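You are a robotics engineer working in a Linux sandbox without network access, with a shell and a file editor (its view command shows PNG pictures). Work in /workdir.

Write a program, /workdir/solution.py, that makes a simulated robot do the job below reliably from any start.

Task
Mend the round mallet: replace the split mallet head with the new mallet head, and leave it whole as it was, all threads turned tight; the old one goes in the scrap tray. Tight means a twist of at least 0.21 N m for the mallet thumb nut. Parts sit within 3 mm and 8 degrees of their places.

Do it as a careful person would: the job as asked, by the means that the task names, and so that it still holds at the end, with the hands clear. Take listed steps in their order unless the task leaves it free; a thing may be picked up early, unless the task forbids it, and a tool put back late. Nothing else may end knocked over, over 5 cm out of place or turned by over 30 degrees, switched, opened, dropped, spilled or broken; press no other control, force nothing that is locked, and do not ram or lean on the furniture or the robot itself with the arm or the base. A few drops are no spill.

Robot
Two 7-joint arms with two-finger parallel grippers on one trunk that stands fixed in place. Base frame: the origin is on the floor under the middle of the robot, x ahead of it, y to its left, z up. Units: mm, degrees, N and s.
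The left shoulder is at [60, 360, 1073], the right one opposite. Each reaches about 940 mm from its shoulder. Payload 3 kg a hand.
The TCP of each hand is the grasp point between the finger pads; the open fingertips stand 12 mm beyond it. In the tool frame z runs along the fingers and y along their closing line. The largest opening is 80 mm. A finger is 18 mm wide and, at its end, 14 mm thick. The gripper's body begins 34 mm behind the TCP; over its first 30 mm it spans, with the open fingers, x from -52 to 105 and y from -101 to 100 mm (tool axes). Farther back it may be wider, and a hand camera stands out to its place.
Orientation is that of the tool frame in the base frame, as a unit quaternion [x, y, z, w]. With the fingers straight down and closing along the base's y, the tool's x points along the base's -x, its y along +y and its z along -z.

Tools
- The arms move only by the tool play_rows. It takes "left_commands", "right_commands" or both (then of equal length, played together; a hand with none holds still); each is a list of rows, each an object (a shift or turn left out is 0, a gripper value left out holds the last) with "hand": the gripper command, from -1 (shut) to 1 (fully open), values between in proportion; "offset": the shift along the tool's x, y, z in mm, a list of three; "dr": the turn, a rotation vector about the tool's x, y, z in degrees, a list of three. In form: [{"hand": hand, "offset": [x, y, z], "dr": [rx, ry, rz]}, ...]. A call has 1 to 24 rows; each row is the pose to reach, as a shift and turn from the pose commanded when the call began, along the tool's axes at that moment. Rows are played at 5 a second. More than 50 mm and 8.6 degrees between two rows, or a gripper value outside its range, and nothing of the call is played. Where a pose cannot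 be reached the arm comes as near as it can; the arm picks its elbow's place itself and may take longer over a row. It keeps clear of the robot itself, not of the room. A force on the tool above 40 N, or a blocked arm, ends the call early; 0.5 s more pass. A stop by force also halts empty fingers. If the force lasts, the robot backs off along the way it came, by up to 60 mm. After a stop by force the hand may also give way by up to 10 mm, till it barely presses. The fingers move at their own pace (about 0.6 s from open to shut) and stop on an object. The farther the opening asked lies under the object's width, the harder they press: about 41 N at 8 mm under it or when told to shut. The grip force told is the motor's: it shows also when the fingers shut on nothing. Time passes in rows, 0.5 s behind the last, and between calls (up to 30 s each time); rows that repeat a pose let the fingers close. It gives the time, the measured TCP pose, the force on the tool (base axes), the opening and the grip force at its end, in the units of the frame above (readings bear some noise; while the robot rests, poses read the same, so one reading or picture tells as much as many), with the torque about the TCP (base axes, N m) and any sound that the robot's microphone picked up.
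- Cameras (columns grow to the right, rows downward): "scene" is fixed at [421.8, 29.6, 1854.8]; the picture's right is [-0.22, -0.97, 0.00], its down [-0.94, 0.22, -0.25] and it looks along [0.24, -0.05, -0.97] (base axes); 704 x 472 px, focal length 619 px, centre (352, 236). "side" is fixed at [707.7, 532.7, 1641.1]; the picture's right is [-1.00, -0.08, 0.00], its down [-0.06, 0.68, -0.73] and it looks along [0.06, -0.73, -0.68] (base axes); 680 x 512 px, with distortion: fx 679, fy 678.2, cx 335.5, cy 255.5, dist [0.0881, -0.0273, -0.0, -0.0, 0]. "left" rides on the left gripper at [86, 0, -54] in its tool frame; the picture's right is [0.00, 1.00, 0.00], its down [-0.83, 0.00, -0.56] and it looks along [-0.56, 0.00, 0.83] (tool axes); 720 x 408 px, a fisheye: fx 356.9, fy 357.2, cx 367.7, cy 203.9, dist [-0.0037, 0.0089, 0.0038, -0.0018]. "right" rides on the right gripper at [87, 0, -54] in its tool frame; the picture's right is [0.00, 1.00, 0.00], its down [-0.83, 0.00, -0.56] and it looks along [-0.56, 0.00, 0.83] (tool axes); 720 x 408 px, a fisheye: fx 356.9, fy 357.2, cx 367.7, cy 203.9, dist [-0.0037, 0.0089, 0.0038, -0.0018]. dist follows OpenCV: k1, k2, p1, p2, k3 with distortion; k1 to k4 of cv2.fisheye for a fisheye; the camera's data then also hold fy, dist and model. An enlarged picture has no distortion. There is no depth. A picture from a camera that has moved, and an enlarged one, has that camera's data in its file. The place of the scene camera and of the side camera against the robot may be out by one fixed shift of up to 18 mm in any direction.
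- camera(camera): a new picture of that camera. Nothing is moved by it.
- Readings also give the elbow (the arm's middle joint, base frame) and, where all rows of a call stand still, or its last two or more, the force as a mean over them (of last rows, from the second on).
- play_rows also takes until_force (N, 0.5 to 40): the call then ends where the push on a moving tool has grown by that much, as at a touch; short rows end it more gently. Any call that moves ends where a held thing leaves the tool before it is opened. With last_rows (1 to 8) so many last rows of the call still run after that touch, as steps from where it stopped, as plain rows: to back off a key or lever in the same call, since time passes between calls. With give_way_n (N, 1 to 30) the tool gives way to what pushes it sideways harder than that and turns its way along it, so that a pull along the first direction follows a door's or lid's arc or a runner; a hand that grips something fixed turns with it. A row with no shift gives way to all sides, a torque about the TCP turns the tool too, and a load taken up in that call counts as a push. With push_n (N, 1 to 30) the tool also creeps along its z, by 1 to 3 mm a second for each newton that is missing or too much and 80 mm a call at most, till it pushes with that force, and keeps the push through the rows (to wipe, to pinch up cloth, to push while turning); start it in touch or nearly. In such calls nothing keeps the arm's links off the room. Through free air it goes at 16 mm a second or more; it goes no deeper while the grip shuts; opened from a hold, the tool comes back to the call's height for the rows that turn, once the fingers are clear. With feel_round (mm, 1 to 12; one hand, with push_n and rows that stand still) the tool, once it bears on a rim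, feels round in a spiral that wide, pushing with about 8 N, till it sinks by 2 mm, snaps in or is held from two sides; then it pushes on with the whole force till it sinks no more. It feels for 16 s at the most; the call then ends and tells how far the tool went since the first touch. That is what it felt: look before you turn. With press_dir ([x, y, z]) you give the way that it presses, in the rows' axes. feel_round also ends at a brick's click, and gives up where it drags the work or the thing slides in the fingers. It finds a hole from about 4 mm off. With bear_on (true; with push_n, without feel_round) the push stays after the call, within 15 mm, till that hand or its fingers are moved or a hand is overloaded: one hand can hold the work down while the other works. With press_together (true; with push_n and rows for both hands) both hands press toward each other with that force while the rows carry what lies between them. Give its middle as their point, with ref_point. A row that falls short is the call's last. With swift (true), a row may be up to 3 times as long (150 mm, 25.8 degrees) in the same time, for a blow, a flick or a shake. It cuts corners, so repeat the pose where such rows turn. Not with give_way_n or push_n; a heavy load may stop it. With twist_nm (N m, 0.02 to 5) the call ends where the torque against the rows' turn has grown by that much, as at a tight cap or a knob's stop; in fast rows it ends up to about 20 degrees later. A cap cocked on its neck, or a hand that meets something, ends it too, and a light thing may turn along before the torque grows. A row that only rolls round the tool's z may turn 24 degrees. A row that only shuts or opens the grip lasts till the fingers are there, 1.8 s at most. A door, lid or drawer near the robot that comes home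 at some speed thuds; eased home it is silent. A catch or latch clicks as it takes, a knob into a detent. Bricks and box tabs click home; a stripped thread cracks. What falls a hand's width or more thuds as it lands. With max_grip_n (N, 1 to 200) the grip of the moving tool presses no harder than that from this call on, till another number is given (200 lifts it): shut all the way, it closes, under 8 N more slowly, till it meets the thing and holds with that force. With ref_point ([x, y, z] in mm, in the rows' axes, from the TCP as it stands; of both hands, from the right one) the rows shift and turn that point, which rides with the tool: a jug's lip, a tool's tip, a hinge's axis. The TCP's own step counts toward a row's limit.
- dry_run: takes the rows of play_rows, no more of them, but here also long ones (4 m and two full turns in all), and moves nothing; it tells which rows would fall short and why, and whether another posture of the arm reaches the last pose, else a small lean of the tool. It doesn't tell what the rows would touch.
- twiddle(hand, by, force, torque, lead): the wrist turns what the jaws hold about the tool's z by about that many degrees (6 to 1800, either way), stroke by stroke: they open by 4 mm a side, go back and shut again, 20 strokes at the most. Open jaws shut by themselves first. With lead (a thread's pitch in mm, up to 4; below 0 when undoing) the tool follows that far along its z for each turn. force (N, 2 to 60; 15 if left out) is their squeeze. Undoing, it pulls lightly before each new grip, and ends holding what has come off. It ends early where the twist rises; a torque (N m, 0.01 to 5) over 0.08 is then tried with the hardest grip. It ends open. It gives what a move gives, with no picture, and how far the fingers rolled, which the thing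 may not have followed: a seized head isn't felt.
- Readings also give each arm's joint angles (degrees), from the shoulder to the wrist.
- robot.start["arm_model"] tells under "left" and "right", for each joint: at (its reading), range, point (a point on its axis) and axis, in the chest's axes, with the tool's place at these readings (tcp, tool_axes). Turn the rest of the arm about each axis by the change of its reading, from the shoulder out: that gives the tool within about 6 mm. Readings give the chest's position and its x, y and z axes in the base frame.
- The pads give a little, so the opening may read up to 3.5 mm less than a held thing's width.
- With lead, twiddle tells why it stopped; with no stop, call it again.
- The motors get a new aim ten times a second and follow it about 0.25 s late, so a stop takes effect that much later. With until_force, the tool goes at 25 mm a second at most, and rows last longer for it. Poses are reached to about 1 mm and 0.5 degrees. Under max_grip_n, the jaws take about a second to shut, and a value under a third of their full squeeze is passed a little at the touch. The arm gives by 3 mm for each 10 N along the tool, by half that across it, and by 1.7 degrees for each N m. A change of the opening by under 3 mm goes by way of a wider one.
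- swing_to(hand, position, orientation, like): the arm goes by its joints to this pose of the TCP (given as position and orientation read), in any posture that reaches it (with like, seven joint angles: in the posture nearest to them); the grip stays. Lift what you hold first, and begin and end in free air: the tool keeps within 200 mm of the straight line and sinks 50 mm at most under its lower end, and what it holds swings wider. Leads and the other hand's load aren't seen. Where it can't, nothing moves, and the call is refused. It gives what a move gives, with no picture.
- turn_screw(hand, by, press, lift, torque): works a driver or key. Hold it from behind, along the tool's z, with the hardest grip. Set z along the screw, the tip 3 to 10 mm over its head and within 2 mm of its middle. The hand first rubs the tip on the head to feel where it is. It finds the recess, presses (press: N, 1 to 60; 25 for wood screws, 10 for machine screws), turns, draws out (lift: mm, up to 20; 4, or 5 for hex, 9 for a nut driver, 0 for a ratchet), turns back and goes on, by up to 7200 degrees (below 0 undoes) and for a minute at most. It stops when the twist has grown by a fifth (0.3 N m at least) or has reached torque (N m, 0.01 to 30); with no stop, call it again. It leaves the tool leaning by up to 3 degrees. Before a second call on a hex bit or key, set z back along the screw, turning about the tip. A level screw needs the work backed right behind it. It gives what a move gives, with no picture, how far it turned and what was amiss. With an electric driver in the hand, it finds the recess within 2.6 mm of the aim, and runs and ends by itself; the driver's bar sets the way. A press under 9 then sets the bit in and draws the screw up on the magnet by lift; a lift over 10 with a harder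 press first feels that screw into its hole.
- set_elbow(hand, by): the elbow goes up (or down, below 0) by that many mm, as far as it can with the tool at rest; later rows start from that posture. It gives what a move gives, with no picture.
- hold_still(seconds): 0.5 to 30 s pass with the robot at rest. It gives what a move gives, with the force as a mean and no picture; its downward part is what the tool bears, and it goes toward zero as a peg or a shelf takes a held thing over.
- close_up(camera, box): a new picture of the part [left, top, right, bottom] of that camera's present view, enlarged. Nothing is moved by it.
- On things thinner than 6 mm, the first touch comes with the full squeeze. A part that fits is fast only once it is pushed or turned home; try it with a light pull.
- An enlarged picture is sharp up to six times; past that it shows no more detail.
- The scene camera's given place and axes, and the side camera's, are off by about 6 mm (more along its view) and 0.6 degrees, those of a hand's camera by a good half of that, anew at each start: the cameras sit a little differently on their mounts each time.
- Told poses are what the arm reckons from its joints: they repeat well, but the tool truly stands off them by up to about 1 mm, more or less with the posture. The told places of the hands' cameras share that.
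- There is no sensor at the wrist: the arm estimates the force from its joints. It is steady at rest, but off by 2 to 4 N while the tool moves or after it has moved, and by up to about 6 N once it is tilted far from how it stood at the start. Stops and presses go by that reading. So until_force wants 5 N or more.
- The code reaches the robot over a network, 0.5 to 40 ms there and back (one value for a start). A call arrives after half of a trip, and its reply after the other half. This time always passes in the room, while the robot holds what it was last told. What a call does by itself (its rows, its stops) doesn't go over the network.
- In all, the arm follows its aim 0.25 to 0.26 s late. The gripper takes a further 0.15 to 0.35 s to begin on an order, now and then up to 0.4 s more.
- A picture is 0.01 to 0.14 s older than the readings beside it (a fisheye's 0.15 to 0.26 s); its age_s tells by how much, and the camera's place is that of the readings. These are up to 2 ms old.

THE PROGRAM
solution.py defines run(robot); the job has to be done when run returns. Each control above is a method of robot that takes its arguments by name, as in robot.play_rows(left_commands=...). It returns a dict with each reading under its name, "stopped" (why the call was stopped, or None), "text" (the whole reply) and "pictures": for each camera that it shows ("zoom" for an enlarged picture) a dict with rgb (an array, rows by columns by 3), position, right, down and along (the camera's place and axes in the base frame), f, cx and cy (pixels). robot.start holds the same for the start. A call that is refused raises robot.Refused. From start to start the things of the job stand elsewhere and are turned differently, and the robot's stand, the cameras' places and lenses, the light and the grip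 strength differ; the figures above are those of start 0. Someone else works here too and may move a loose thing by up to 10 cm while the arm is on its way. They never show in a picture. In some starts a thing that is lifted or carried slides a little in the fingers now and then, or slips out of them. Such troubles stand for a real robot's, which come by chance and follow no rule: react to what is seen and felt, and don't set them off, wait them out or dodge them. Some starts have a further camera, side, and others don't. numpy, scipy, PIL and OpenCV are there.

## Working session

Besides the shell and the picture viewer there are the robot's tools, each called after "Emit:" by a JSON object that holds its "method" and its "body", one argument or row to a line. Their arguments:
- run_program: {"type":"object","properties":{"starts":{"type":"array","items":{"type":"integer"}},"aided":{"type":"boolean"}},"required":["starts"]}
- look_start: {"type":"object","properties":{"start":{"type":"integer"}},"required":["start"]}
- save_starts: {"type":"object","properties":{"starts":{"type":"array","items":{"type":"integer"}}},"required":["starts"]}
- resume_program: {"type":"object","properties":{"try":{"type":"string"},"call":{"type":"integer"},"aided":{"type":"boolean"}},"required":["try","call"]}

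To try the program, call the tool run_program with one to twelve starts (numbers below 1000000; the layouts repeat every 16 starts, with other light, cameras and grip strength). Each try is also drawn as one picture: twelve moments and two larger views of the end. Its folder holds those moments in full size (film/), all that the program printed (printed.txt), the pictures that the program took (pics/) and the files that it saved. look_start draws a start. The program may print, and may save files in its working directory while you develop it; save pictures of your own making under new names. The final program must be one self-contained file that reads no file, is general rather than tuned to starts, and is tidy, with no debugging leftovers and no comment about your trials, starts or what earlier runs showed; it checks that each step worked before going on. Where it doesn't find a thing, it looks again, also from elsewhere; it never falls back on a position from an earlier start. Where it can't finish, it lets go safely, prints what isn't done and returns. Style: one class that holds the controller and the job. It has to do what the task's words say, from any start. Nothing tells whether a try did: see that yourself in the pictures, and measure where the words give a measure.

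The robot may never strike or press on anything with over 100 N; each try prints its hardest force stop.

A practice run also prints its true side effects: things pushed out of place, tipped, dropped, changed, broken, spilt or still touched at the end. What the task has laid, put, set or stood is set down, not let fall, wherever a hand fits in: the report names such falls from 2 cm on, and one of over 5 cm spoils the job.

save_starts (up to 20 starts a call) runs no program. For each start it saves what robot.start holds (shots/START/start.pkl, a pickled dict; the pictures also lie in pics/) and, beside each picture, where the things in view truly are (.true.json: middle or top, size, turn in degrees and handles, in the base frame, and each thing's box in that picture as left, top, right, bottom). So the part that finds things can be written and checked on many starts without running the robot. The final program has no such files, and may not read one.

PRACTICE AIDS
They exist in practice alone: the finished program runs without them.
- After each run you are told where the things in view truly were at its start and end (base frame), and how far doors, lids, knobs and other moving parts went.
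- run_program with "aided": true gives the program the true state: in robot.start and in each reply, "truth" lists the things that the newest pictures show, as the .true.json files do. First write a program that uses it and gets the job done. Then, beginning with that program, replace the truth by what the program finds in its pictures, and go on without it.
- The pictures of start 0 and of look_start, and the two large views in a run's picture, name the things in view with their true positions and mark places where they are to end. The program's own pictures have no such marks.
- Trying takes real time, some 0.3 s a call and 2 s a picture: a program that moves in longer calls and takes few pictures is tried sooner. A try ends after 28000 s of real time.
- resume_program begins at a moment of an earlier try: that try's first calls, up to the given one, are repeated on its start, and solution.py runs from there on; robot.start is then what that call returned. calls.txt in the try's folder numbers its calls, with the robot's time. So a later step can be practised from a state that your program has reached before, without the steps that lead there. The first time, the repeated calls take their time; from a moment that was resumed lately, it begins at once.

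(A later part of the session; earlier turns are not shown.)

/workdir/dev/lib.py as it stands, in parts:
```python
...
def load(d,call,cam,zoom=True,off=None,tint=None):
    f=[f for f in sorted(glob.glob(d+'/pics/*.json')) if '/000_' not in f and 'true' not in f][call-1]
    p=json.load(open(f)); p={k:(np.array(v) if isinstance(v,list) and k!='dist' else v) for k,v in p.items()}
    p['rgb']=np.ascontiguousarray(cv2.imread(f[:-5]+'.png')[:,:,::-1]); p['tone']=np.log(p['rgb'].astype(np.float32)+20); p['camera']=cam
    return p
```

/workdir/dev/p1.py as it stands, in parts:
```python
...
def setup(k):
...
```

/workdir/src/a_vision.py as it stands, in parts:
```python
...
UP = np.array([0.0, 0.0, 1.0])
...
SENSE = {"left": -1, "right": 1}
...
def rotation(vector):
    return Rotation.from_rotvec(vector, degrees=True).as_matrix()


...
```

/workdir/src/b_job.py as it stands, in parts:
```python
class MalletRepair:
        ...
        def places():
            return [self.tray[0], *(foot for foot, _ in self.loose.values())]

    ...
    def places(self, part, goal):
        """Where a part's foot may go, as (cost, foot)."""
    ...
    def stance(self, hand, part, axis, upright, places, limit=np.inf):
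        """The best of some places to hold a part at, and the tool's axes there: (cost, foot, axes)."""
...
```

```bash
cd /workdir; awk '/transfer split/{f=1} f' runs/014_start24/trace.txt | cut -c1-260 | head -150
```

```text
 221.6  > transfer split head tray
 221.6   > pick split head tray
 221.6    > plan split head [613.8 -80.7 965.2] [0. 0. 1.] tray
 221.6    < plan (left,yaw-69/lean8.0)
 228.6    > see_top split head
 228.6     pic#33 call 125 left zoom [(newhea,[686,48],850),(brahoo,[801,240],850),(crowas,[601,216],850),(malnut,[601,116],850),(splhea,[615,-80],966),(malhan,[615,-80],858)]
 228.6     fit#33 1 [613.6 -80.8 965.4] d [-0.2 -0.1  0.2] e0.47
 228.6     fit#33 2 [613.7 -80.9 965.2] d [-0.1 -0.3  0. ] e0.45
 228.6    < see_top True
 228.6       raised -0.18 collar [613.7 -80.9 965.2]
 229.9    > feel_to [ 613.7  -80.9 1038.4] yaw-69/lean8.0
 232.8      play l 12 {'until_force': 7} [ 613.8  -80.8 1038.6] F [-0.2 -0.1 -0.6] Tz -0.18 w 75.0 g 0.0 q [ 21  27  20  89  -6  58 -27] 
 234.6     play l 1  [ 613.8  -80.9 1038.8] F [ 0.  -0.1 -0.7] Tz -0.19 w 43.4 g 37.8 q [ 21  27  20  89  -6  58 -27] 
 234.6    > lift_off split head
 236.0     pic#34 call 130 left zoom [(newhea,[686,48],850),(brahoo,[801,240],850),(crowas,[601,216],850),(malnut,[601,116],850),(splhea,[615,-80],1002),(malhan,[615,-80],858)]
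 236.0     fit#34 1 [613.9 -79.9 965.7] d [0.3 1.  0.5] e0.24
 236.0     fit#34 1 [612.6 -79.9 999. ] d [-1.1  1.  -1.2] e0.17
 236.0    < lift_off True
 236.0   > set_down bench
 236.0    > carry bench
 242.0     > look_round
 242.0      pic#35 call 134 left wide 
 242.0     < look_round False cpu1.3
 242.0    < carry [675.  315.  849.2] cpu1.3
 246.0    pic#36 call 136 left zoom [(newhea,[686,48],850),(brahoo,[801,240],850),(crowas,[601,216],850),(malnut,[601,116],850),(splhea,[676,315],895),(malhan,[615,-80],858)]
 246.0    fit#36 1 [675.  314.8 894.7] d [-0.1  0.8  0.3] tilt [ 0.  -0.8] e0.46
 247.1    > feel_to [675.3 315.4 914.7] yaw-34/lean8.4
 251.2      play l 19 {'until_force': 7} [676.1 314.6 922.7] F [-0.3  0.8 -0.5] Tz -0.15 w 43.4 g 37.9 q [ -2  20   5 118   5  36 -35] 
 251.2    < feel_to 8.10
 252.3     play l 1  [676.  315.5 922.9] F [-0.6  0.5 -1. ] Tz -0.17 w 75.5 g 0.0 q [ -2  20   5 118   5  36 -35] 
 253.6    > see_loose left split head [675.  315.  849.2]
 253.6     pic#37 call 141 left zoom [(newhea,[686,48],850),(brahoo,[801,240],850),(crowas,[601,216],850),(malnut,[601,116],850),(splhea,[676,316],850),(malhan,[615,-80],858)]
 253.6     fit#37 1 [675.2 314.7 849. ] d [ 0.2 -0.3 -0.2] e0.46
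 253.6    < see_loose True
 253.6   > pick split head tray
 253.6    > plan split head [675.1 314.8 849.2] [0. 0. 1.] tray
 253.6    < plan (left,yaw-34/lean0.0)
 257.6    > look_round
 257.6     pic#38 call 144 left wide 
 257.6    < look_round False cpu1.3
 261.2    > see_loose left split head [675.1 314.8 849.2]
 261.2     pic#39 call 146 left zoom [(newhea,[686,48],850),(brahoo,[801,240],850),(crowas,[601,216],850),(malnut,[601,116],850),(splhea,[676,316],850),(malhan,[615,-80],858)]
 261.2     fit#39 1 [675.2 314.8 848.9] d [ 0.1  0.  -0.3] e0.44
 261.2    < see_loose True
 262.3    > feel_to [675.1 314.9 921.4] yaw-34/lean0.2
 264.6      play l 9 {'until_force': 7} [675.9 314.9 921.3] F [ 1.1 -0.4  0.4] Tz 0.07 w 75.5 g 0.1 q [  0  22   5 112  -2  46 -28] 
 266.3     play l 1  [675.9 315.  921.4] F [1.2 0.3 0. ] Tz 0.08 w 43.4 g 37.9 q [  0  22   5 112  -2  46 -28] 
 266.3   > set_down tray
 266.3    > carry tray
 266.3     !! carry RuntimeError('the split head cannot be brought to the tray')
 266.3    !! set_down RuntimeError('the split head cannot be brought to the tray')
 266.3   > recover split head
 269.4   > set_down bench
 269.4    > carry bench
 270.4     > look_round
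 270.4      pic#40 call 152 left wide 
 270.4     < look_round False cpu1.2
 270.4    < carry [675.  315.  849.2] cpu1.2
 274.3    pic#41 call 154 left zoom [(newhea,[686,48],850),(brahoo,[801,240],850),(crowas,[601,216],850),(malnut,[601,116],850),(splhea,[676,317],895),(malhan,[615,-80],858)]
 274.3    fit#41 1 [674.9 316.4 894.2] d [-0.   0.2  0.1] tilt [ 0.1 -0.5] e0.45
 275.4    > feel_to [675.7 315.5 913.3] yaw-34/lean0.6
 279.5      play l 19 {'until_force': 7} [676.4 315.6 921.3] F [-0.3  0.4  0. ] Tz 0.07 w 43.4 g 38.0 q [  0  22   5 112  -2  46 -29] 
 279.5    < feel_to 8.03
 280.6     play l 1  [676.4 315.6 921.3] F [-0.3  0.   0.4] Tz 0.06 w 75.5 g 0.2 q [  0  22   5 112  -2  46 -29] 
 281.9    > see_loose left split head [675.  315.  849.2]
 281.9     pic#42 call 159 left zoom [(newhea,[686,48],850),(brahoo,[801,240],850),(crowas,[601,216],850),(malnut,[601,116],850),(splhea,[676,316],850),(malhan,[615,-80],858)]
 281.9     fit#42 1 [675.4 315.2 849. ] d [ 0.4  0.2 -0.2] e0.44
 281.9    < see_loose True
 281.9   > pick split head tray
 281.9    > plan split head [675.4 315.3 849.2] [0. 0. 1.] tray
 281.9    < plan (left,yaw-34/lean0.0)
 285.7    > look_round
 285.7     pic#43 call 162 left wide 
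 285.7    < look_round False cpu1.2
 289.3    > see_loose left split head [675.4 315.3 849.2]
 289.3     pic#44 call 164 left zoom [(newhea,[686,48],850),(brahoo,[801,240],850),(crowas,[601,216],850),(malnut,[601,116],850),(splhea,[676,316],850),(malhan,[615,-80],858)]
 289.3     fit#44 1 [675.2 315.4 848.3] d [-0.1  0.1 -0.9] e0.44
 289.3    < see_loose True
 290.4    > feel_to [674.9 315.6 921.4] yaw-34/lean0.1
 292.7      play l 9 {'until_force': 7} [675.3 315.9 921.5] F [ 0.2 -0.1 -0.3] Tz -0.03 w 75.5 g 0.0 q [  0  22   5 112  -2  46 -28] 
 294.5     play l 1  [675.3 316.  921.6] F [-0.1  0.2 -0.7] Tz -0.03 w 43.4 g 38.0 q [  0  22   5 112  -2  46 -28] 
 294.5   > set_down tray
 294.5    > carry tray
 294.5     !! carry RuntimeError('the split head cannot be brought to the tray')
 294.5    !! set_down RuntimeError('the split head cannot be brought to the tray')
 294.5   > recover split head
 297.6   > set_down bench
 297.6    > carry bench
 298.6     > look_round
 298.6      pic#45 call 170 left wide 
 298.6     < look_round False cpu1.2
 298.6    < carry [675.  315.  849.2] cpu1.2
 302.0     play l 11  [ 676.8  315.7 1028. ] F [ 1.2 -0.1 -0.9] Tz -0.03 w 0.0 g 29.1 q [  0  14   5 106  -2  59 -29] ['heard: thud', 'stopped in row 9 (left hand): the held thing left the tool; the commanded pose is now the measured one']
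 302.0    !! set_down RuntimeError('stopped in row 9 (left hand): the held thing left the tool; the commanded pose is now the measured one')
 302.0   > recover split head
 303.3     play l 1  [ 676.3  315.5 1028.8] F [ 2.   0.1 -0.4] Tz -0.09 w 75.0 g 0.0 q [  0  14   5 106  -2  59 -29] 
 305.0    > survey split head
 307.9     pic#46 call 175 scene wide 
 307.9     > see_loose scene split head [ 477.5 -147.5  849.2]
 307.9      pic#47 call 176 scene zoom [(newhea,[686,48],850),(brahoo,[801,240],850),(crowas,[601,216],850),(malnut,[601,116],850),(splhea,[685,307],850)]
 307.9      fit#47 1 [ 469.  -151.5  849.4] d [-8.5 -4.   0.2] tilt [5.4 1.4] e0.21
 307.9      fit#47 1 [ 485.1 -147.7  920.5] d [ 7.6 -0.2 -0.7] tilt [-8.6  4.4] e0.26
 307.9      fit#47 1 [ 446.6 -146.1  863.6] d [  5.1   1.4 -14.2] tilt [56. -0.] e0.41
 307.9      fit#47 1 [ 447.  -166.3  876.7] d [ 0.7 -0.8 -1.1] tilt [49.  29.7] e0.19
 307.9      fit#47 1 [ 476.9 -181.   880.2] d [17.4 -2.3  2.4] tilt [17.1 54.7] e0.21
 307.9      fit#47 1 [ 471.2 -175.1  878.7] d [-6.3  8.4  0.9] tilt [ 4.2 57.1] e0.36
 307.9      fit#47 1 [ 485.7 -179.8  881.9] d [-9.8 -1.1  4.1] tilt [-22.   52.8] e0.15
 307.9      fit#47 1 [ 502.1 -163.8  891.3] d [-6.6  1.7 13.5] tilt [-50.8  23.9] e0.27
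 307.9      fit#47 1 [ 516.4 -145.2  894.1] d [ 2.9  2.3 16.3] tilt [-55.9   1.4] e0.39
 307.9      fit#47 1 [ 512.1 -131.7  879.8] d [ 3.4 -2.2  2. ] tilt [-50.1 -27.8] e0.20
 307.9      fit#47 1 [ 490.3 -108.8  887.2] d [-5.2  7.5  9.4] tilt [-26.3 -50.3] e0.19
 307.9      fit#47 1 [ 473.  -112.9  877.4] d [-4.5 -1.4 -0.4] tilt [  1.6 -57.3] e0.31
 307.9      fit#47 1 [ 453.3 -113.6  873.9] d [-6.2  2.8 -3.9] tilt [ 28.  -49.9] e0.17
 307.9      fit#47 1 [ 451.5 -116.3  888. ] d [ 5.2 13.2 10.2] tilt [ 46.2 -33. ] e0.24
 307.9     < see_loose True cpu1.4
 307.9   > pick split head tray
 307.9    > plan split head [ 444.2 -146.   873.2] [ 1.  -0.   0.2] tray
 307.9     !! plan RuntimeError('no hand can get at the split head')
 307.9    !! pick RuntimeError('no hand can get at the split head')
 307.9   > recover split head
 307.9    > survey split head
 307.9     pic#48 call 177 scene wide 
 307.9     > see_loose scene split head [ 477.5 -147.5  849.2]
 307.9      pic#49 call 178 scene zoom [(newhea,[686,48],850),(brahoo,[801,240],850),(crowas,[601,216],850),(malnut,[601,116],850),(splhea,[685,307],850)]
 307.9      fit#49 1 [ 471.  -152.3  849.4] d [-6.5 -4.8  0.2] tilt [3.7 2.1] e0.21
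 307.9      fit#49 1 [ 479.  -146.2  921.2] d [1.5 1.3 0. ] tilt [-1.3  1.8] e0.23
 307.9      fit#49 1 [ 446.6 -145.9  863.4] d [  5.1   1.6 -14.4] tilt [56.  -0.1] e0.41
 307.9      fit#49 1 [ 445.2 -165.   878.9] d [-1.2  0.5  1.1] tilt [50.  27.9] e0.19
 307.9      fit#49 1 [ 483.1 -180.2  876.4] d [23.6 -1.5 -1.4] tilt [12.8 55.8] e0.21
 307.9      fit#49 1 [ 471.3 -175.2  878.9] d [-6.2  8.3  1.1] tilt [ 4.1 57.1] e0.36
 307.9      fit#49 1 [ 485.5 -178.7  879.2] d [-10.    0.    1.4] tilt [-21.1  53.3] e0.15
 307.9      fit#49 1 [ 503.5 -162.8  885.4] d [-5.2  2.7  7.6] tilt [-52.1  23. ] e0.25
 307.9      fit#49 1 [ 516.3 -145.4  894.1] d [ 2.8  2.1 16.3] tilt [-55.9   1.4] e0.39
 307.9      fit#49 1 [ 506.9 -134.1  875.6] d [-1.8 -4.6 -2.2] tilt [-51.6 -24.8] e0.19
 307.9      fit#49 1 [ 476.7 -107.8  877. ] d [-18.8   8.5  -0.8] tilt [-15.1 -55.3] e0.23
 307.9      fit#49 1 [ 472.8 -112.6  878.4] d [-4.7 -1.1  0.6] tilt [  1.7 -57.3] e0.25
 307.9      fit#49 1 [ 457.7 -106.2  877. ] d [-1.8 10.1 -0.8] tilt [ 23.8 -52.1] e0.19
 307.9      fit#49 1 [ 444.5 -127.4  882.2] d [-1.8  2.1  4.4] tilt [ 50.4 -27.1] e0.22
 307.9     < see_loose True cpu1.4
 307.9   > pick split head tray
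 307.9    > plan split head [ 444.2 -145.8  873.2] [ 1.  -0.   0.2] tray
 307.9     !! plan RuntimeError('no hand can get at the split head')
 307.9    !! pick RuntimeError('no hand can get at the split head')
 307.9   > recover split head
 307.9    > survey split head
 307.9     pic#50 call 179 scene wide 
 307.9     > see_loose scene split head [ 477.5 -147.5  849.2]
 307.9      pic#51 call 180 scene zoom [(newhea,[686,48],850),(brahoo,[801,240],850),(crowas,[601,216],850),(malnut,[601,116],850),(splhea,[685,307],850)]
 307.9      fit#51 1 [ 468.5 -151.8  849.8] d [-9.  -4.3  0.6] tilt [6.  1.9] e0.20
 307.9      fit#51 1 [ 485.1 -147.8  919.9] d [ 7.6 -0.3 -1.3] tilt [-8.4  4.5] e0.26
```

View /workdir/runs/014_start24/film.png

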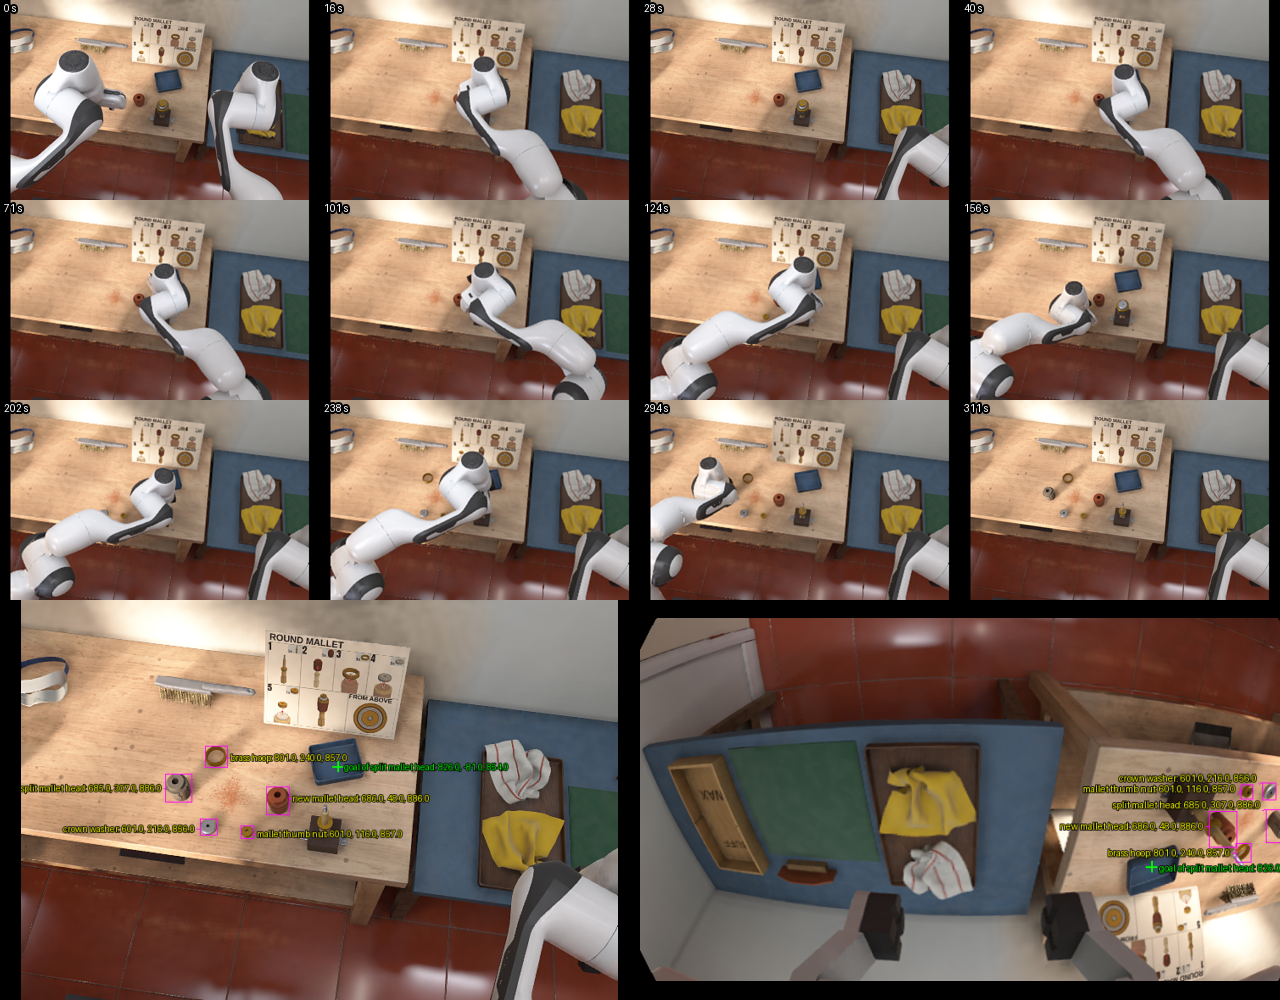

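```bash
cd /workdir && tail -2 runs/014_start24/trace.txt | cut -c1-900; grep -n -E "survey|look_round|pic#.*wide|plan" runs/014_start24/trace.txt | head -50 | cut -c1-200; ls runs/014_start24
```

```text
 307.9  > put_aside
 307.9  END {'scene': array([-16.6, -12.6,  11.5]), 'right': array([ 0.9, -2.3,  0.4]), 'left': array([-4.2, -2.2,  1. ]), 'side': array([0., 0., 0.])} [613.7 -80.9 965.2] {'new head': (array([684.7,  48.9, 849.2]), array([0., 0., 1.])), 'nut': (array([600.4, 115.1, 849.2]), array([0., 0., 1.])), 'washer': (array([600.2, 214.8, 849.2]), array([0., 0., 1.])), 'hoop': (array([799.6, 240. , 849.2]), array([0., 0., 1.])), 'split head': (array([ 444.3, -146.5,  873.2]), array([1. , 0. , 0.2]))} (array([832.5, -82.5, 849.8]), 18)
1:   5.3  pic#1 call 3 scene wide 
11:  10.3   pic#3 call 6 right wide 
27:  28.4  pic#7 call 18 scene wide 
28:  28.4  > survey tray
29:  28.4   pic#8 call 19 scene wide 
30:  28.4  > survey new head
31:  28.4   pic#9 call 20 scene wide 
71: 111.6    > survey nut
72: 116.3     pic#13 call 57 scene wide 
79: 116.3    > plan nut [599.9 105.2 849.8] [0. 0. 1.] bench
80: 116.3    < plan (left,yaw-40/lean0.0)
89: 138.9    > look_round
90: 138.9     pic#17 call 70 left wide 
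91: 138.9    < look_round False cpu1.2
102: 152.4     > look_round
103: 152.4      pic#19 call 78 left wide 
104: 152.4     < look_round False cpu1.1
118: 164.1    > plan washer [ 614.   -80.4 1037.2] [0. 0. 1.] bench
119: 164.1    < plan (left,yaw-68/lean0.0)
136: 180.4     > look_round
137: 180.4      pic#24 call 96 left wide 
142: 180.4     < look_round False cpu1.4
156: 192.3    > plan hoop [ 614.   -80.6 1023.2] [0. 0. 1.] bench
157: 192.3    < plan (left,yaw-68/lean0.0)
174: 210.2     > look_round
175: 210.2      pic#30 call 115 left wide 
176: 210.2     < look_round False cpu1.1
190: 221.6    > plan split head [613.8 -80.7 965.2] [0. 0. 1.] tray
191: 221.6    < plan (left,yaw-69/lean8.0)
208: 242.0     > look_round
209: 242.0      pic#35 call 134 left wide 
210: 242.0     < look_round False cpu1.3
223: 253.6    > plan split head [675.1 314.8 849.2] [0. 0. 1.] tray
224: 253.6    < plan (left,yaw-34/lean0.0)
225: 257.6    > look_round
226: 257.6     pic#38 call 144 left wide 
227: 257.6    < look_round False cpu1.3
242: 270.4     > look_round
243: 270.4      pic#40 call 152 left wide 
244: 270.4     < look_round False cpu1.2
257: 281.9    > plan split head [675.4 315.3 849.2] [0. 0. 1.] tray
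258: 281.9    < plan (left,yaw-34/lean0.0)
259: 285.7    > look_round
260: 285.7     pic#43 call 162 left wide 
261: 285.7    < look_round False cpu1.2
276: 298.6     > look_round
277: 298.6      pic#45 call 170 left wide 
278: 298.6     < look_round False cpu1.2
284: 305.0    > survey split head
285: 307.9     pic#46 call 175 scene wide 
calls.txt
f001.jpg
f002.jpg
f003.jpg
f004.jpg
f005.jpg
f006.jpg
f007.jpg
f008.jpg
f009.jpg
f010.jpg
f011.jpg
f012.jpg
f013.jpg
f014.jpg
f015.jpg
f016.jpg
f017.jpg
f018.jpg
f019.jpg
f020.jpg
f021.jpg
f022.jpg
f023.jpg
f024.jpg
f025.jpg
f026.jpg
f027.jpg
f028.jpg
f029.jpg
f030.jpg
f031.jpg
f032.jpg
f033.jpg
f034.jpg
f035.jpg
f036.jpg
f037.jpg
f038.jpg
f039.jpg
f040.jpg
f041.jpg
f042.jpg
f043.jpg
f044.jpg
f045.jpg
f046.jpg
f047.jpg
f048.jpg
f049.jpg
f050.jpg
f051.jpg
film
film.png
pics
printed.txt
solution.py
trace.txt
```

```bash
cd /workdir && grep -n -B12 -A40 "washer is not where" runs/014_start1/trace.txt | cut -c1-240 | head -120
```

```text
95- 145.9     play r 16  [ 665.4  -80.1 1111.2] F [ 0.  -0.2 -0.4] Tz 0.11 w 60.0 g 0.0 q [-20  32  59  84 -28  80 -29] 
96- 149.7    > plan washer [ 664.8  -80.1 1037.5] [0. 0. 1.] bench
97- 149.7    < plan (right,yaw70/lean0.0)
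98- 153.8     play r 16  [ 665.2  -79.5 1112. ] F [-0.2 -0.3 -1. ] Tz 0.14 w 60.0 g 0.1 q [-21  34  61  84 -29  80 -28] 
99- 157.7    > plan washer [ 664.8  -80.1 1037.5] [0. 0. 1.] bench
100- 157.7    < plan (right,yaw70/lean0.0)
101- 161.9     play r 16  [ 665.7  -79.9 1112.8] F [ 0.4 -0.7  0.2] Tz -0.02 w 60.0 g 0.0 q [-21  34  62  84 -30  80 -28] 
102- 162.8     play r 2  [ 665.6  -79.7 1110.8] F [-0.2  1.   0.8] Tz 0.11 w 60.0 g 0.0 q [-21  34  62  84 -30  80 -28] 
103- 166.6    > plan washer [ 664.8  -80.1 1037.5] [0. 0. 1.] bench
104- 166.6    < plan (right,yaw70/lean0.0)
105- 170.9     play r 16  [ 667.8  -80.6 1108.7] F [-1.   1.3  1. ] Tz 0.13 w 60.0 g 0.0 q [-21  35  62  84 -31  80 -28] 
106- 171.8     play r 2  [ 664.1  -80.6 1110.1] F [-1.5 -0.4 -0.5] Tz -0.03 w 60.0 g 0.1 q [-22  34  63  84 -30  80 -28] 
107: 175.5    !! pick RuntimeError('the washer is not where it was')
108- 175.5   > recover washer
109- 176.3     play r 1  [ 409.5 -520.6 1251.5] F [-0.4  0.1  0.2] Tz 0.08 w 60.0 g 0.0 q [-67 -37  29 122  17  92 -42] 
110- 180.2     play r 16  [ 664.2  -79.  1110.4] F [0.9 0.  0.8] Tz 0.03 w 60.0 g 0.0 q [-107  -36  115   84   32   81  -18] 
111- 180.2    > see_top washer range(0, 31, 5)
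112- 180.2     pic#16 call 82 right zoom [(newhea,[732,90],850),(brahoo,[665,-80],1024),(crowas,[665,-80],1038),(malnut,[776,-210],850),(splhea,[665,-80],966),(malhan,[665,-80],858)]
113- 180.2     fit#16 1 [ 666.   -79.8 1037.7] d [1.2 0.3 0.2] e0.62
114- 180.2     fit#16 1 [ 665.9  -79.8 1037.8] d [ 1.2  0.3 -4.7] e0.62
115- 180.2     fit#16 1 [ 665.9  -79.8 1037.8] d [ 1.1  0.3 -9.7] e0.62
116- 180.2     fit#16 1 [ 664.2  -80.9 1050. ] d [-0.5 -0.8 -2.5] e0.19
117- 180.2     fit#16 1 [ 664.4  -80.4 1056.3] d [-0.3 -0.3 -1.2] e0.14
118- 180.2     fit#16 1 [ 664.9  -79.7 1062. ] d [ 0.2  0.4 -0.5] e0.10
119- 180.2     fit#16 1 [ 664.6  -80.2 1068.9] d [-0.1 -0.1  1.4] e0.10
120- 180.2     fit#16 4 [665.9 -79.9 965.5] d [1.1 0.2 0. ] e0.55
121- 180.2    < see_top True
122- 180.2       raised 0.44 collar [665.9 -79.9 965.5]
123- 180.2   > pick washer bench
124- 180.2    > plan washer [ 665.9  -79.9 1037.9] [0. 0. 1.] bench
125- 180.2    < plan (right,yaw55/lean0.0)
126- 183.1     play r 5  [ 665.   -80.5 1111. ] F [-0.1  0.5 -0.1] Tz -0.03 w 60.0 g 0.1 q [-110  -33  119   84   29   80  -47] 
127- 187.0    > plan washer [ 665.9  -79.9 1037.9] [0. 0. 1.] bench
128- 187.0    < plan (right,yaw70/lean0.0)
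129- 191.2     play r 16  [ 665.5  -80.5 1108.1] F [-0.7  0.5  0.9] Tz 0.04 w 60.0 g 0.1 q [-21  34  62  84 -30  80 -28] 
130- 192.2     play r 2  [ 666.3  -80.2 1110.5] F [-0.6 -0.2  1.3] Tz -0.05 w 60.0 g 0.0 q [-21  34  62  84 -30  80 -28] 
131- 195.9    > plan washer [ 665.9  -79.9 1037.9] [0. 0. 1.] bench
132- 195.9    < plan (right,yaw70/lean0.0)
133- 200.0     play r 16  [ 665.1  -79.7 1110.8] F [-0.7  0.6 -0.5] Tz 0.03 w 60.0 g 0.0 q [-22  34  62  84 -30  80 -28] 
134- 203.8    > plan washer [ 665.9  -79.9 1037.9] [0. 0. 1.] bench
135- 203.8    < plan (right,yaw70/lean0.0)
136- 208.1     play r 16  [ 668.6  -80.7 1110.5] F [-1.1 -2.5  0.1] Tz 0.05 w 60.0 g 0.1 q [-21  35  62  83 -31  81 -27] 
137- 209.0     play r 2  [ 665.5  -79.6 1110.2] F [-1.  -1.4  0.2] Tz -0.03 w 60.0 g 0.0 q [-21  34  63  84 -31  80 -28] 
138- 213.0    > plan washer [ 665.9  -79.9 1037.9] [0. 0. 1.] bench
139- 213.0    < plan (right,yaw70/lean0.0)
140- 217.3     play r 16  [ 665.8  -78.9 1110.2] F [-0.2 -0.8  0.4] Tz 0.07 w 60.0 g 0.1 q [-110  -33  120   84   29   80  -62] 
141- 221.3    > plan washer [ 665.9  -79.9 1037.9] [0. 0. 1.] bench
142- 221.3    < plan (right,yaw70/lean0.0)
143- 225.6     play r 16  [ 664.3  -78.7 1112.3] F [-1.4 -0.9  0. ] Tz -0.03 w 60.0 g 0.1 q [-110  -32  120   84   28   79  -61] 
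144- 226.5     play r 2  [ 666.9  -79.4 1110.2] F [-0.3 -0.1  0.3] Tz -0.03 w 60.0 g 0.0 q [-111  -33  121   83   28   80  -61] 
145- 230.5     play r 16  [ 409.4 -520.6 1253.6] F [ 0.2  1.  -0.5] Tz -0.18 w 60.0 g 0.1 q [-134   51  138  119  -32  101    9] 
146: 235.7    !! pick RuntimeError('the washer is not where it was')
147- 235.7   > recover washer
148- 236.4     play r 1  [ 409.9 -520.3 1253.3] F [ 0.  0. -1.] Tz 0.21 w 60.0 g 0.1 q [-10 -31 -10 122  -5  89 -19] 
149- 240.3    > see_top washer range(0, 31, 5)
150- 240.3     pic#17 call 100 right zoom [(newhea,[732,90],850),(brahoo,[665,-80],1024),(crowas,[665,-80],1038),(malnut,[776,-210],850),(splhea,[665,-80],966),(malhan,[665,-80],858)]
151- 240.3     fit#17 1 [ 666.2  -79.8 1036.3] d [ 0.3  0.1 -1.2] e0.64
152- 240.3     fit#17 1 [ 666.2  -79.8 1036.4] d [ 0.3  0.1 -6.1] e0.64
153- 240.3     fit#17 1 [ 665.8  -80.2 1045.6] d [-0.1 -0.3 -1.9] e0.24
154- 240.3     fit#17 1 [ 666.2  -80.7 1053.3] d [ 0.4 -0.8  0.8] e0.15
155- 240.3     fit#17 1 [ 665.1  -79.4 1056.4] d [-0.7  0.5 -1.1] e0.12
156- 240.3     fit#17 1 [ 665.1  -79.8 1062.6] d [-0.8  0.1  0.1] e0.11
157- 240.3     fit#17 1 [ 665.4  -80.5 1068.3] d [-0.5 -0.6  0.8] e0.10
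158- 240.3     fit#17 4 [665.4 -80.2 965.5] d [-0.5 -0.3  0. ] e0.61
159- 240.3    < see_top True
160- 240.3       raised 0.21 collar [665.4 -80.2 965.5]
161- 240.3   > pick washer bench
162- 240.3    > plan washer [ 665.4  -80.2 1037.7] [0. 0. 1.] bench
163- 240.3    < plan (right,yaw55/lean0.0)
164- 243.4    > see_top washer
165- 243.4     pic#18 call 102 right zoom [(newhea,[732,90],850),(brahoo,[665,-80],1024),(crowas,[665,-80],1038),(malnut,[776,-210],850),(splhea,[665,-80],966),(malhan,[665,-80],858)]
166- 243.4     fit#18 1 [ 665.4  -78.5 1036.2] d [-0.   1.8 -1.5] e0.60
167- 243.4     fit#18 4 [664.8 -79.3 965.5] d [-0.6  1.   0. ] e0.59
168- 243.4    < see_top True
169- 243.4       raised 0.18 collar [664.8 -79.3 965.5]
170- 244.7    > feel_to [ 664.8  -79.3 1051.6] yaw55/lean0.1
171- 247.0      play r 9 {'until_force': 7} [ 664.7  -79.2 1051.5] F [ 0.3  0.2 -0.3] Tz 0.14 w 60.0 g 0.0 q [ 10  23  18  92  -7  67 -26] 
172- 248.6     play r 1  [ 664.7  -79.4 1051.6] F [ 0.9  0.3 -0.3] Tz 0.13 w 40.8 g 37.3 q [ 10  23  18  92  -7  67 -26] 
173- 248.6    > lift_off washer
174- 249.9     pic#19 call 107 right zoom [(newhea,[732,90],850),(brahoo,[665,-80],1024),(crowas,[664,-79],1044),(malnut,[776,-210],850),(splhea,[665,-80],966),(malhan,[665,-80],858)]
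175- 249.9     fit#19 3 [665.1 -79.4 966.1] d [ 0.2 -0.1  0.6] e0.49
176- 249.9     fit#19 3 [665.  -79.4 966.1] d [ 0.2 -0.1 -4.4] e0.48
177- 249.9    < lift_off True
178- 249.9   > set_down bench
179- 249.9    > carry bench
180- 253.5     > look_round
181- 253.5      pic#20 call 110 right wide 
182- 253.5     < look_round False cpu1.1
183- 253.5    < carry [ 650.  -210.   849.5] cpu1.2
184- 257.5    pic#21 call 112 right zoom [(newhea,[732,90],850),(brahoo,[665,-80],1024),(crowas,[650,-210],894),(malnut,[776,-210],850),(splhea,[665,-80],966),(malhan,[665,-80],858)]
185- 257.5    fit#21 1 [ 649.4 -208.7  893.7] d [-0.5  0.8 -0.3] tilt [-0.7 -0.2] e0.64
186- 258.6    > feel_to [ 650.6 -210.9  855.7] yaw74/lean0.6
```

```bash
cd /workdir && for r in 012 013; do echo == $r; cat runs/${r}_start17/solution.py | head -60; cat runs/${r}_start17/printed.txt | cut -c1-220 | head -50; done; python - <<'EOF'
import pickle,numpy as np
st=pickle.load(open('shots/0/start.pkl','rb'))
for h in ('left','right'):
    m=st['arm_model'][h]
    for k in m: print(h,k,np.round(np.array(m[k],float),2).tolist())
EOF
```

```text
== 012
import numpy as np, cv2
def run(robot):
    st = robot.start
    print(st["text"])
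    for cam in ("scene", "side", "left", "right"):
        try:
            p = robot.camera(camera=cam)["pictures"][cam]
            cv2.imwrite("v_%s.png" % cam, p["rgb"][:, :, ::-1])
        except Exception as e: print(cam, e)
    p = robot.close_up(camera="scene", box=[300, 120, 620, 440])["pictures"]["zoom"]
    cv2.imwrite("v_zoom.png", p["rgb"][:, :, ::-1])
time_s: 346.9
left_position: [409.0, 519.3, 1254.2]
left_orientation: [0.002, 1.0, -0.001, 0.002]
left_force: [-0.9, 0.1, -0.1]
left_torque: [-0.18, 0.04, -0.06]
left_gripper_width: 74.7
left_finger_force: 0.0
left_joint angles: [-4.4, -32.0, -14.5, 121.8, -7.5, 89.2, -16.9]
left_elbow: [-41.0, 373.0, 1382.9]
right_position: [705.8, -210.0, 876.1]
right_orientation: [0.77, -0.637, 0.003, -0.012]
right_force: [0.6, 0.5, -1.1]
right_torque: [-0.13, 0.29, 0.05]
right_gripper_width: 59.8
right_finger_force: 0.0
right_joint angles: [-126.8, -44.7, 133.0, 99.7, 40.9, 52.7, -111.8]
right_elbow: [265.0, -186.1, 1258.0]
right joints allow a turn about the tool's z of: [240.0, -110.0]
the right forearm leant on something, up to 44 N
chest position: [-0.3, 0.0, 1073.0]
chest axes: [[1.0, 0.0, 0.0003], [0.0, 1.0, 0.0], [-0.0003, 0.0, 1.0]]
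hardest press of base, trunk or arm so far: 44 N
stops so far: 1
stopped in row 7 (right hand): the arm was blocked (forearm on something outside); the commanded pose is now the measured one
== 013
"""Mend the round mallet: swap the split head for the new one and tighten the thumb nut.

Every part is a turned piece. It is spotted by its colour, and then placed exactly by laying
the outline of its section on the edges in a picture. Units: mm, degrees, N and N m.
"""
from contextlib import suppress
from functools import partial
from itertools import pairwise

import cv2
import numpy as np
from scipy.spatial.distance import cdist
from scipy.spatial.transform import Rotation

UP = np.array([0.0, 0.0, 1.0])

# Half sections of the parts, as (radius, height over the part's foot).
HEAD = [(8.4, 2.8), (25.2, 2.8), (28.6, 58.3), (22.1, 58.3), (22.1, 70.3), (20.6, 72), (8.4, 72)]
SECTION = {
    "handle": [(0, -6), (18, -6), (18, 0), (8.1, 0), (8.1, 62.5), (5, 65.5), (4.05, 65.5),
               (4.05, 97.4), (3.05, 99), (0, 99)],
    "split head": HEAD,
    "new head": HEAD,
    "hoop": [(22.4, 0.8), (28.5, 0.8), (28.5, 11.8), (27.1, 13.5), (22.4, 13.5)],
    "washer": [(4.4, 0.9), (21.25, 0.9), (21.25, 8.9), (17.2, 12), (4.4, 12)],
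    "nut": [(4.3, 4), (15.05, 4), (15.05, 12.7), (14.25, 14), (4.3, 14)],
}
RADIUS = {part: max(r for r, _ in section) for part, section in SECTION.items()}
HEIGHT = {part: max(z for _, z in section) for part, section in SECTION.items()}

# Heights on the mallet count from the top of the handle's collar.
SEAT = {"handle": 0, "split head": 0, "new head": 0, "hoop": 58, "washer": 72, "nut": 84}
BENCH_BELOW_COLLAR = 116
BLOCK_RADIUS, BLOCK_HEIGHT = 52, 50
TRAY_SIZE, TRAY_WALL, TRAY_FLOOR = (110, 130, 30), 3, 4

# The nut's thread: its pitch, and how far over its seat the nut comes free.
PITCH, THREAD = 1.25, 8.1
RUN_DOWN_TWIST, TIGHT_TWISTS = 0.25, (0.32, 0.32, 0.28)

# Where a part is gripped: the lowest height that the fingertips may reach, and its width there.
GRIP = {"split head": (58.3, 44.2), "new head": (58.3, 44.2), "hoop": (0, 57), "washer": (0, 42), "nut": (0, 30)}

# The push that counts as a touch, and where a part is aimed in turn if it catches on the stud:
# (ahead, aside) as the hand's camera sees it, which judges distance worst.
TOUCH = 7
AIMS = [(0, 0), (-1.2, 0), (1.2, 0), (0, 1), (0, -1), (-2.4, 0), (2.4, 0)]

# The arms. SENSE tells which way the last joint runs when the tool rolls about its z.
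SENSE = {"left": -1, "right": 1}
ROLL_RANGE = (-188, 100)
UPPER_ARM, FOREARM, WRIST_OFFSET, TOOL_LENGTH = 327, 393, 88, 207
FULL_STRETCH = 705
FINGERTIP = 12.4
HAND_BOX = ((-52, -101, -100), (105, 101, -34))
FOREARM_BALLS = [(384, 0, 65), (320, 0, 60), (260, 5, 58), (200, 40, 48), (150, 72, 36), (100, 85, 36),
                 (50, 88, 42), (0, 85, 50), (0, 25, 56), (0, -12, 56)]

# Colours against that of the bench: hue as (log R/G, log G/B), its spread, log G, its spread.
BRASS = ((0.11, 0.82), 0.17, -0.3, 1.1)
start          0.0 [ 10 -16   9 104   3  92  19] bear -21 elb [  46  349 1399]
park           2.8 [ -2 -32 -16 122  -9  89 -16] bear 24 elb [ -42  380 1383]
start          2.8 [  5 -26   5 116   2  90  10] bear 11 elb [  -3 -359 1393]
park           4.9 [ -3 -32 -15 122  -8  89 -16] bear -24 elb [ -41 -376 1383]
at 665,-80     9.9 [18 20  8 85 -3 75  2] bear 24 elb [ 234 -290 1340]
roll          12.2 [  -1   23   32   85  -13   75 -183] bear 24 elb [ 249 -319 1337]
roll          15.3 [27 20 -2 85  0 74 93] bear 24 elb [ 229 -279 1340]
roll          18.6 [  -1   23   32   85  -13   75 -181] bear 24 elb [ 249 -320 1336]
at 800,-210   25.4 [11 44  0 49  0 87  0] bear 11 elb [ 334 -305 1243]
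 down         26.9 [13 45 -3 68  2 67 -1] bear 11 elb [ 335 -300 1239]
at 665,-80    30.9 [23 20  3 86 -1 74  0] bear 24 elb [ 230 -285 1342]
at 700,-210   33.9 [  6  18   8  88  -2  74 -88] bear 13 elb [ 235 -329 1347]
 down         35.4 [  6  25   8 101  -4  54 -87] bear 13 elb [ 266 -326 1324]
park          41.3 [-16 -30  -6 122  -3  89 -22] bear -24 elb [ -29 -343 1387]
at 665,-80    47.3 [ 8 21 20 85 -7 75  4] bear 24 elb [ 240 -305 1340]
park          51.0 [-14 -31  -7 122  -4  89 -20] bear -24 elb [ -34 -347 1386]
at 700,-210   54.6 [  9  18   5  88  -2  74 -89] bear 13 elb [ 235 -325 1347]
 down         56.1 [  9  25   5 100  -3  54 -88] bear 13 elb [ 266 -321 1324]
 elbow+150    56.9 [  9  25   5 100  -3  54 -88] bear 13 elb [ 266 -321 1324]
rise          59.3 [  8  18   6  88  -2  74 -89] bear 13 elb [ 235 -327 1347]
at 560,-200   62.4 [ 13  -6   5 119   1  66  -1] bear 17 elb [ 109 -342 1395]
 down         63.9 [ 12   4   5 131   0  45   0] bear 17 elb [ 162 -330 1382]
 elbow+150    64.8 [ 12   4   5 131   0  45   0] bear 17 elb [ 162 -330 1382]
at 600,100    69.6 [29 31 16 70 -9 81  4] bear 40 elb [ 251 -227 1302]
 down         71.2 [ 29  36  15  84 -10  62   6] bear 40 elb [ 269 -221 1282]
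 elbow+150    72.0 [ 29  36  15  84 -10  62   6] bear 40 elb [ 269 -221 1282]
park          79.0 [ -4 -32 -15 122  -8  89 -16] bear -24 elb [ -43 -375 1383]
 elbow+150    79.9 [ -4 -32 -15 122  -8  89 -16] bear -24 elb [ -42 -375 1383]
hand 0        83.0 [ 42 -20 -23 136  93  69  61] bear 35 elb [  52 -411 1396]
hand 0        86.1 [ 42 -20 -23 136  92  69  61] bear -35 elb [  52  409 1396]
left at [8.83, -3.45, 6.59, 84.45, 0.4, 99.02, 15.48]
left range [[-164.0, 164.0], [-99.0, 99.0], [-164.0, 164.0], [6.0, 174.0], [-164.0, 164.0], [-33.0, 179.0], [-209.0, 119.0]]
left point [[60.0, 360.0, 0.0], [60.0, 360.0, 0.0], [41.2, 362.9, 315.4], [120.6, 341.0, 320.4], [473.6, 242.7, 461.8], [473.6, 242.7, 461.8], [558.3, 219.2, 354.7]]
left axis [[0.0, 0.0, -1.0], [0.15, 0.99, 0.0], [0.06, -0.01, -1.0], [0.27, 0.96, 0.01], [-0.95, 0.26, -0.16], [0.27, 0.96, 0.0], [0.0, -0.0, 1.0]]
left slides [0.0, 0.0, 0.0, 0.0, 0.0, 0.0, 0.0]
left tcp [558.2, 219.2, 254.7]
left tool_axes [[-1.0, -0.0, 0.0], [-0.0, 1.0, 0.0], [-0.0, 0.0, -1.0]]
right at [4.37, -3.11, 2.88, 86.31, 0.18, 96.76, 7.28]
right range [[-164.0, 164.0], [-99.0, 99.0], [-164.0, 164.0], [6.0, 174.0], [-164.0, 164.0], [-33.0, 179.0], [-209.0, 119.0]]
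right point [[60.0, -360.0, 0.0], [60.0, -360.0, 0.0], [42.9, -361.3, 315.5], [124.6, -350.9, 320.0], [493.2, -303.6, 447.3], [493.2, -303.6, 447.3], [580.5, -292.4, 340.4]]
right axis [[0.0, 0.0, 1.0], [-0.08, 1.0, 0.0], [-0.05, -0.0, 1.0], [-0.13, 0.99, -0.0], [0.98, 0.13, 0.12], [-0.13, 0.99, 0.0], [0.0, 0.0, -1.0]]
right slides [0.0, 0.0, 0.0, 0.0, 0.0, 0.0, 0.0]
right tcp [580.6, -292.4, 240.4]
right tool_axes [[-1.0, 0.0, -0.0], [0.0, 1.0, 0.0], [0.0, 0.0, -1.0]]
```

```bash
cd /workdir && sed -n 60,96p runs/014_start1/trace.txt | cut -c1-220; sed -n 55,100p runs/014_start1/calls.txt | cut -c1-100
```

```text
 107.0     fit#12 4 [664.9 -79.7 966.1] d [ 0.1  0.4 -5.4] e0.57
 107.0    < lift_off True
 107.0   > set_down bench
 107.0    > carry bench
 108.7      play r 3  [ 664.6  -80.4 1110.7] F [-0.3  0.9 -1. ] Tz 0.04 w 29.2 g 37.1 q [ -27   43   75   83  -42   85 -174] 
 112.6      play r 17  [ 775.  -210.2 1109.3] F [-1.1  0.3 -0.8] Tz 0.12 w 29.2 g 37.0 q [-16  44  48  60 -31  88 -77] 
 112.6     > look_round
 112.6      pic#13 call 56 right wide 
 112.6     < look_round False cpu1.1
 112.6    < carry [ 775.  -210.   849.5] cpu1.2
 116.6     play r 12  [ 773.2 -210.6  907.6] F [-0.5 -0.2  0.1] Tz 0.06 w 29.2 g 36.9 q [-19  52  44  78 -37  65 -72] 
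 116.6    pic#14 call 58 right zoom [(newhea,[732,90],850),(brahoo,[665,-80],1024),(crowas,[665,-80],1038),(malnut,[773,-210],894,1),(splhea,[665,-80],966),(malhan,[665,-80],858)]
 116.6    fit#14 1 [ 772.4 -210.1  894.8] d [-1.   0.3  0.3] tilt [0.5 0.8] e0.66
 117.7     play r 2  [ 776.2 -210.4  897. ] F [-0.8  0.  -1. ] Tz 0.15 w 29.2 g 37.0 q [-20  54  46  78 -39  64 -71] 
 117.7    > feel_to [ 775.7 -210.7  854.3] yaw102/lean1.0
 121.7      play r 19 {'until_force': 7} [ 775.7 -210.9  862.7] F [-0.2 -0.1 -0.6] Tz 0.01 w 29.2 g 36.6 q [-19  56  44  79 -40  61 -71] 
 121.7    < feel_to 8.43
 122.6     play r 1  [ 775.7 -210.9  862.7] F [ 0.2  0.  -0.1] Tz 0.08 w 48.0 g 0.0 q [-19  56  44  79 -40  61 -71] 
 123.9     play r 4  [ 775.5 -210.8  904.6] F [-0.1 -0.5 -0.7] Tz 0.09 w 48.0 g 0.1 q [-20  53  45  78 -38  64 -72] 
 123.9    > see_loose right nut [ 775.  -210.   849.5]
 123.9     pic#15 call 63 right zoom [(newhea,[732,90],850),(brahoo,[665,-80],1024),(crowas,[665,-80],1038),(malnut,[776,-210],850),(splhea,[665,-80],966),(malhan,[665,-80],858)]
 123.9     fit#15 1 [ 775.3 -209.3  849.2] d [ 0.3  0.7 -0.3] e0.69
 123.9    < see_loose True
 123.9  > transfer washer bench
 123.9   > pick washer bench
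 123.9    > plan washer [ 664.8  -80.1 1037.5] [0. 0. 1.] bench
 123.9    < plan (right,yaw85/lean0.0)
 127.4     play r 12  [ 775.6 -211.3 1110.7] F [-0.6  0.7 -0.2] Tz 0.02 w 48.0 g 0.1 q [-17  44  50  60 -32  87 -77] 
 129.1     play r 6  [ 664.5  -79.9 1110.5] F [-1.2  0.1  0.2] Tz 0.15 w 60.0 g 0.0 q [-17  30  55  84 -24  78 -46] 
 133.0    > plan washer [ 664.8  -80.1 1037.5] [0. 0. 1.] bench
 133.0    < plan (right,yaw70/lean0.0)
 137.1     play r 16  [ 663.7  -78.1 1111.1] F [-0.5  0.2 -0.6] Tz 0.07 w 60.0 g 0.1 q [-19  32  58  84 -26  79 -30] 
 138.1     play r 2  [ 664.   -80.5 1111.2] F [-0.2  0.4 -1.3] Tz 0.12 w 60.0 g 0.0 q [-19  31  58  84 -27  79 -30] 
 141.8    > plan washer [ 664.8  -80.1 1037.5] [0. 0. 1.] bench
 141.8    < plan (right,yaw70/lean0.0)
 145.9     play r 16  [ 665.4  -80.1 1111.2] F [ 0.  -0.2 -0.4] Tz 0.11 w 60.0 g 0.0 q [-20  32  59  84 -28  80 -29] 
 149.7    > plan washer [ 664.8  -80.1 1037.5] [0. 0. 1.] bench
55 112.6 s play_rows
56 112.6 s camera
57 116.6 s play_rows
58 116.6 s close_up
59 117.7 s play_rows
60 121.7 s play_rows
61 122.6 s play_rows
62 123.9 s play_rows
63 123.9 s close_up
64 127.4 s play_rows
65 129.1 s play_rows
66 133.0 s play_rows
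67 137.1 s play_rows
68 138.1 s play_rows
69 141.8 s play_rows
70 145.9 s play_rows
71 149.7 s play_rows
72 153.8 s play_rows
73 157.7 s play_rows
74 161.9 s play_rows
75 162.8 s play_rows
76 166.6 s play_rows
77 170.9 s play_rows
78 171.8 s play_rows
79 175.5 s play_rows
80 176.3 s play_rows
81 180.2 s play_rows
82 180.2 s close_up
83 183.1 s play_rows
84 187.0 s play_rows
85 191.2 s play_rows
86 192.2 s play_rows
87 195.9 s play_rows
88 200.0 s play_rows
89 203.8 s play_rows
90 208.1 s play_rows
91 209.0 s play_rows
92 213.0 s play_rows
93 217.3 s play_rows
94 221.3 s play_rows
95 225.6 s play_rows
96 226.5 s play_rows
97 230.5 s play_rows
98 235.7 s swing_to
99 236.4 s play_rows
100 240.3 s play_rows
```

```bash
cd /workdir && cat > dev/p2.py <<'EOF'
import sys; sys.path.insert(0,'dev')
from p1 import *
j,p=setup(24)
j.mounted=['handle','split head']; j.loose.update({'nut':(np.array([600,115,850.]),UP),'washer':(np.array([600,215,850.]),UP),'hoop':(np.array([800,240,850.]),UP)})
print(j.tray, j.shoulder, len(j.clutter))
j.tray=(np.array([832.5,-82.5,850]),18)
for lean in (0,-8,8,-15,15,-22,22,-30,30):
    up=rotation([0,-lean,0])@-UP
    for h in SENSE:
        print(lean,h,j.stance(h,'split head',UP,up,[(0,j.collar)])[0],j.stance(h,'split head',UP,up,j.places('split head','tray'))[0])
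EOF
python dev/p2.py
```

```text
(array([826., -81., 850.]), 20.0) {'left': array([  60.,  360., 1073.]), 'right': array([  60., -360., 1073.])} 1242
0 left 12.214572107384708 inf
0 right 1.2510000000000001 inf
-8 left 2.061 inf
-8 right 1.2510000000000001 23.40631197437731
8 left 8.661 inf
8 right 1.2510000000000001 98.04095796705002
-15 left 2.061 inf
-15 right 1.2510000000000001 14.025289541369995
15 left 6.861 inf
15 right 1.2510000000000001 64.74629052337818
-22 left 2.061 inf
-22 right 1.2510000000000001 18.439065237273162
22 left 6.861 inf
22 right 2.451 67.22074686599969
-30 left 2.061 38.6788707510728
-30 right 1.2510000000000001 38.6834588038966
30 left 5.960999999999999 inf
30 right 3.351 inf
```

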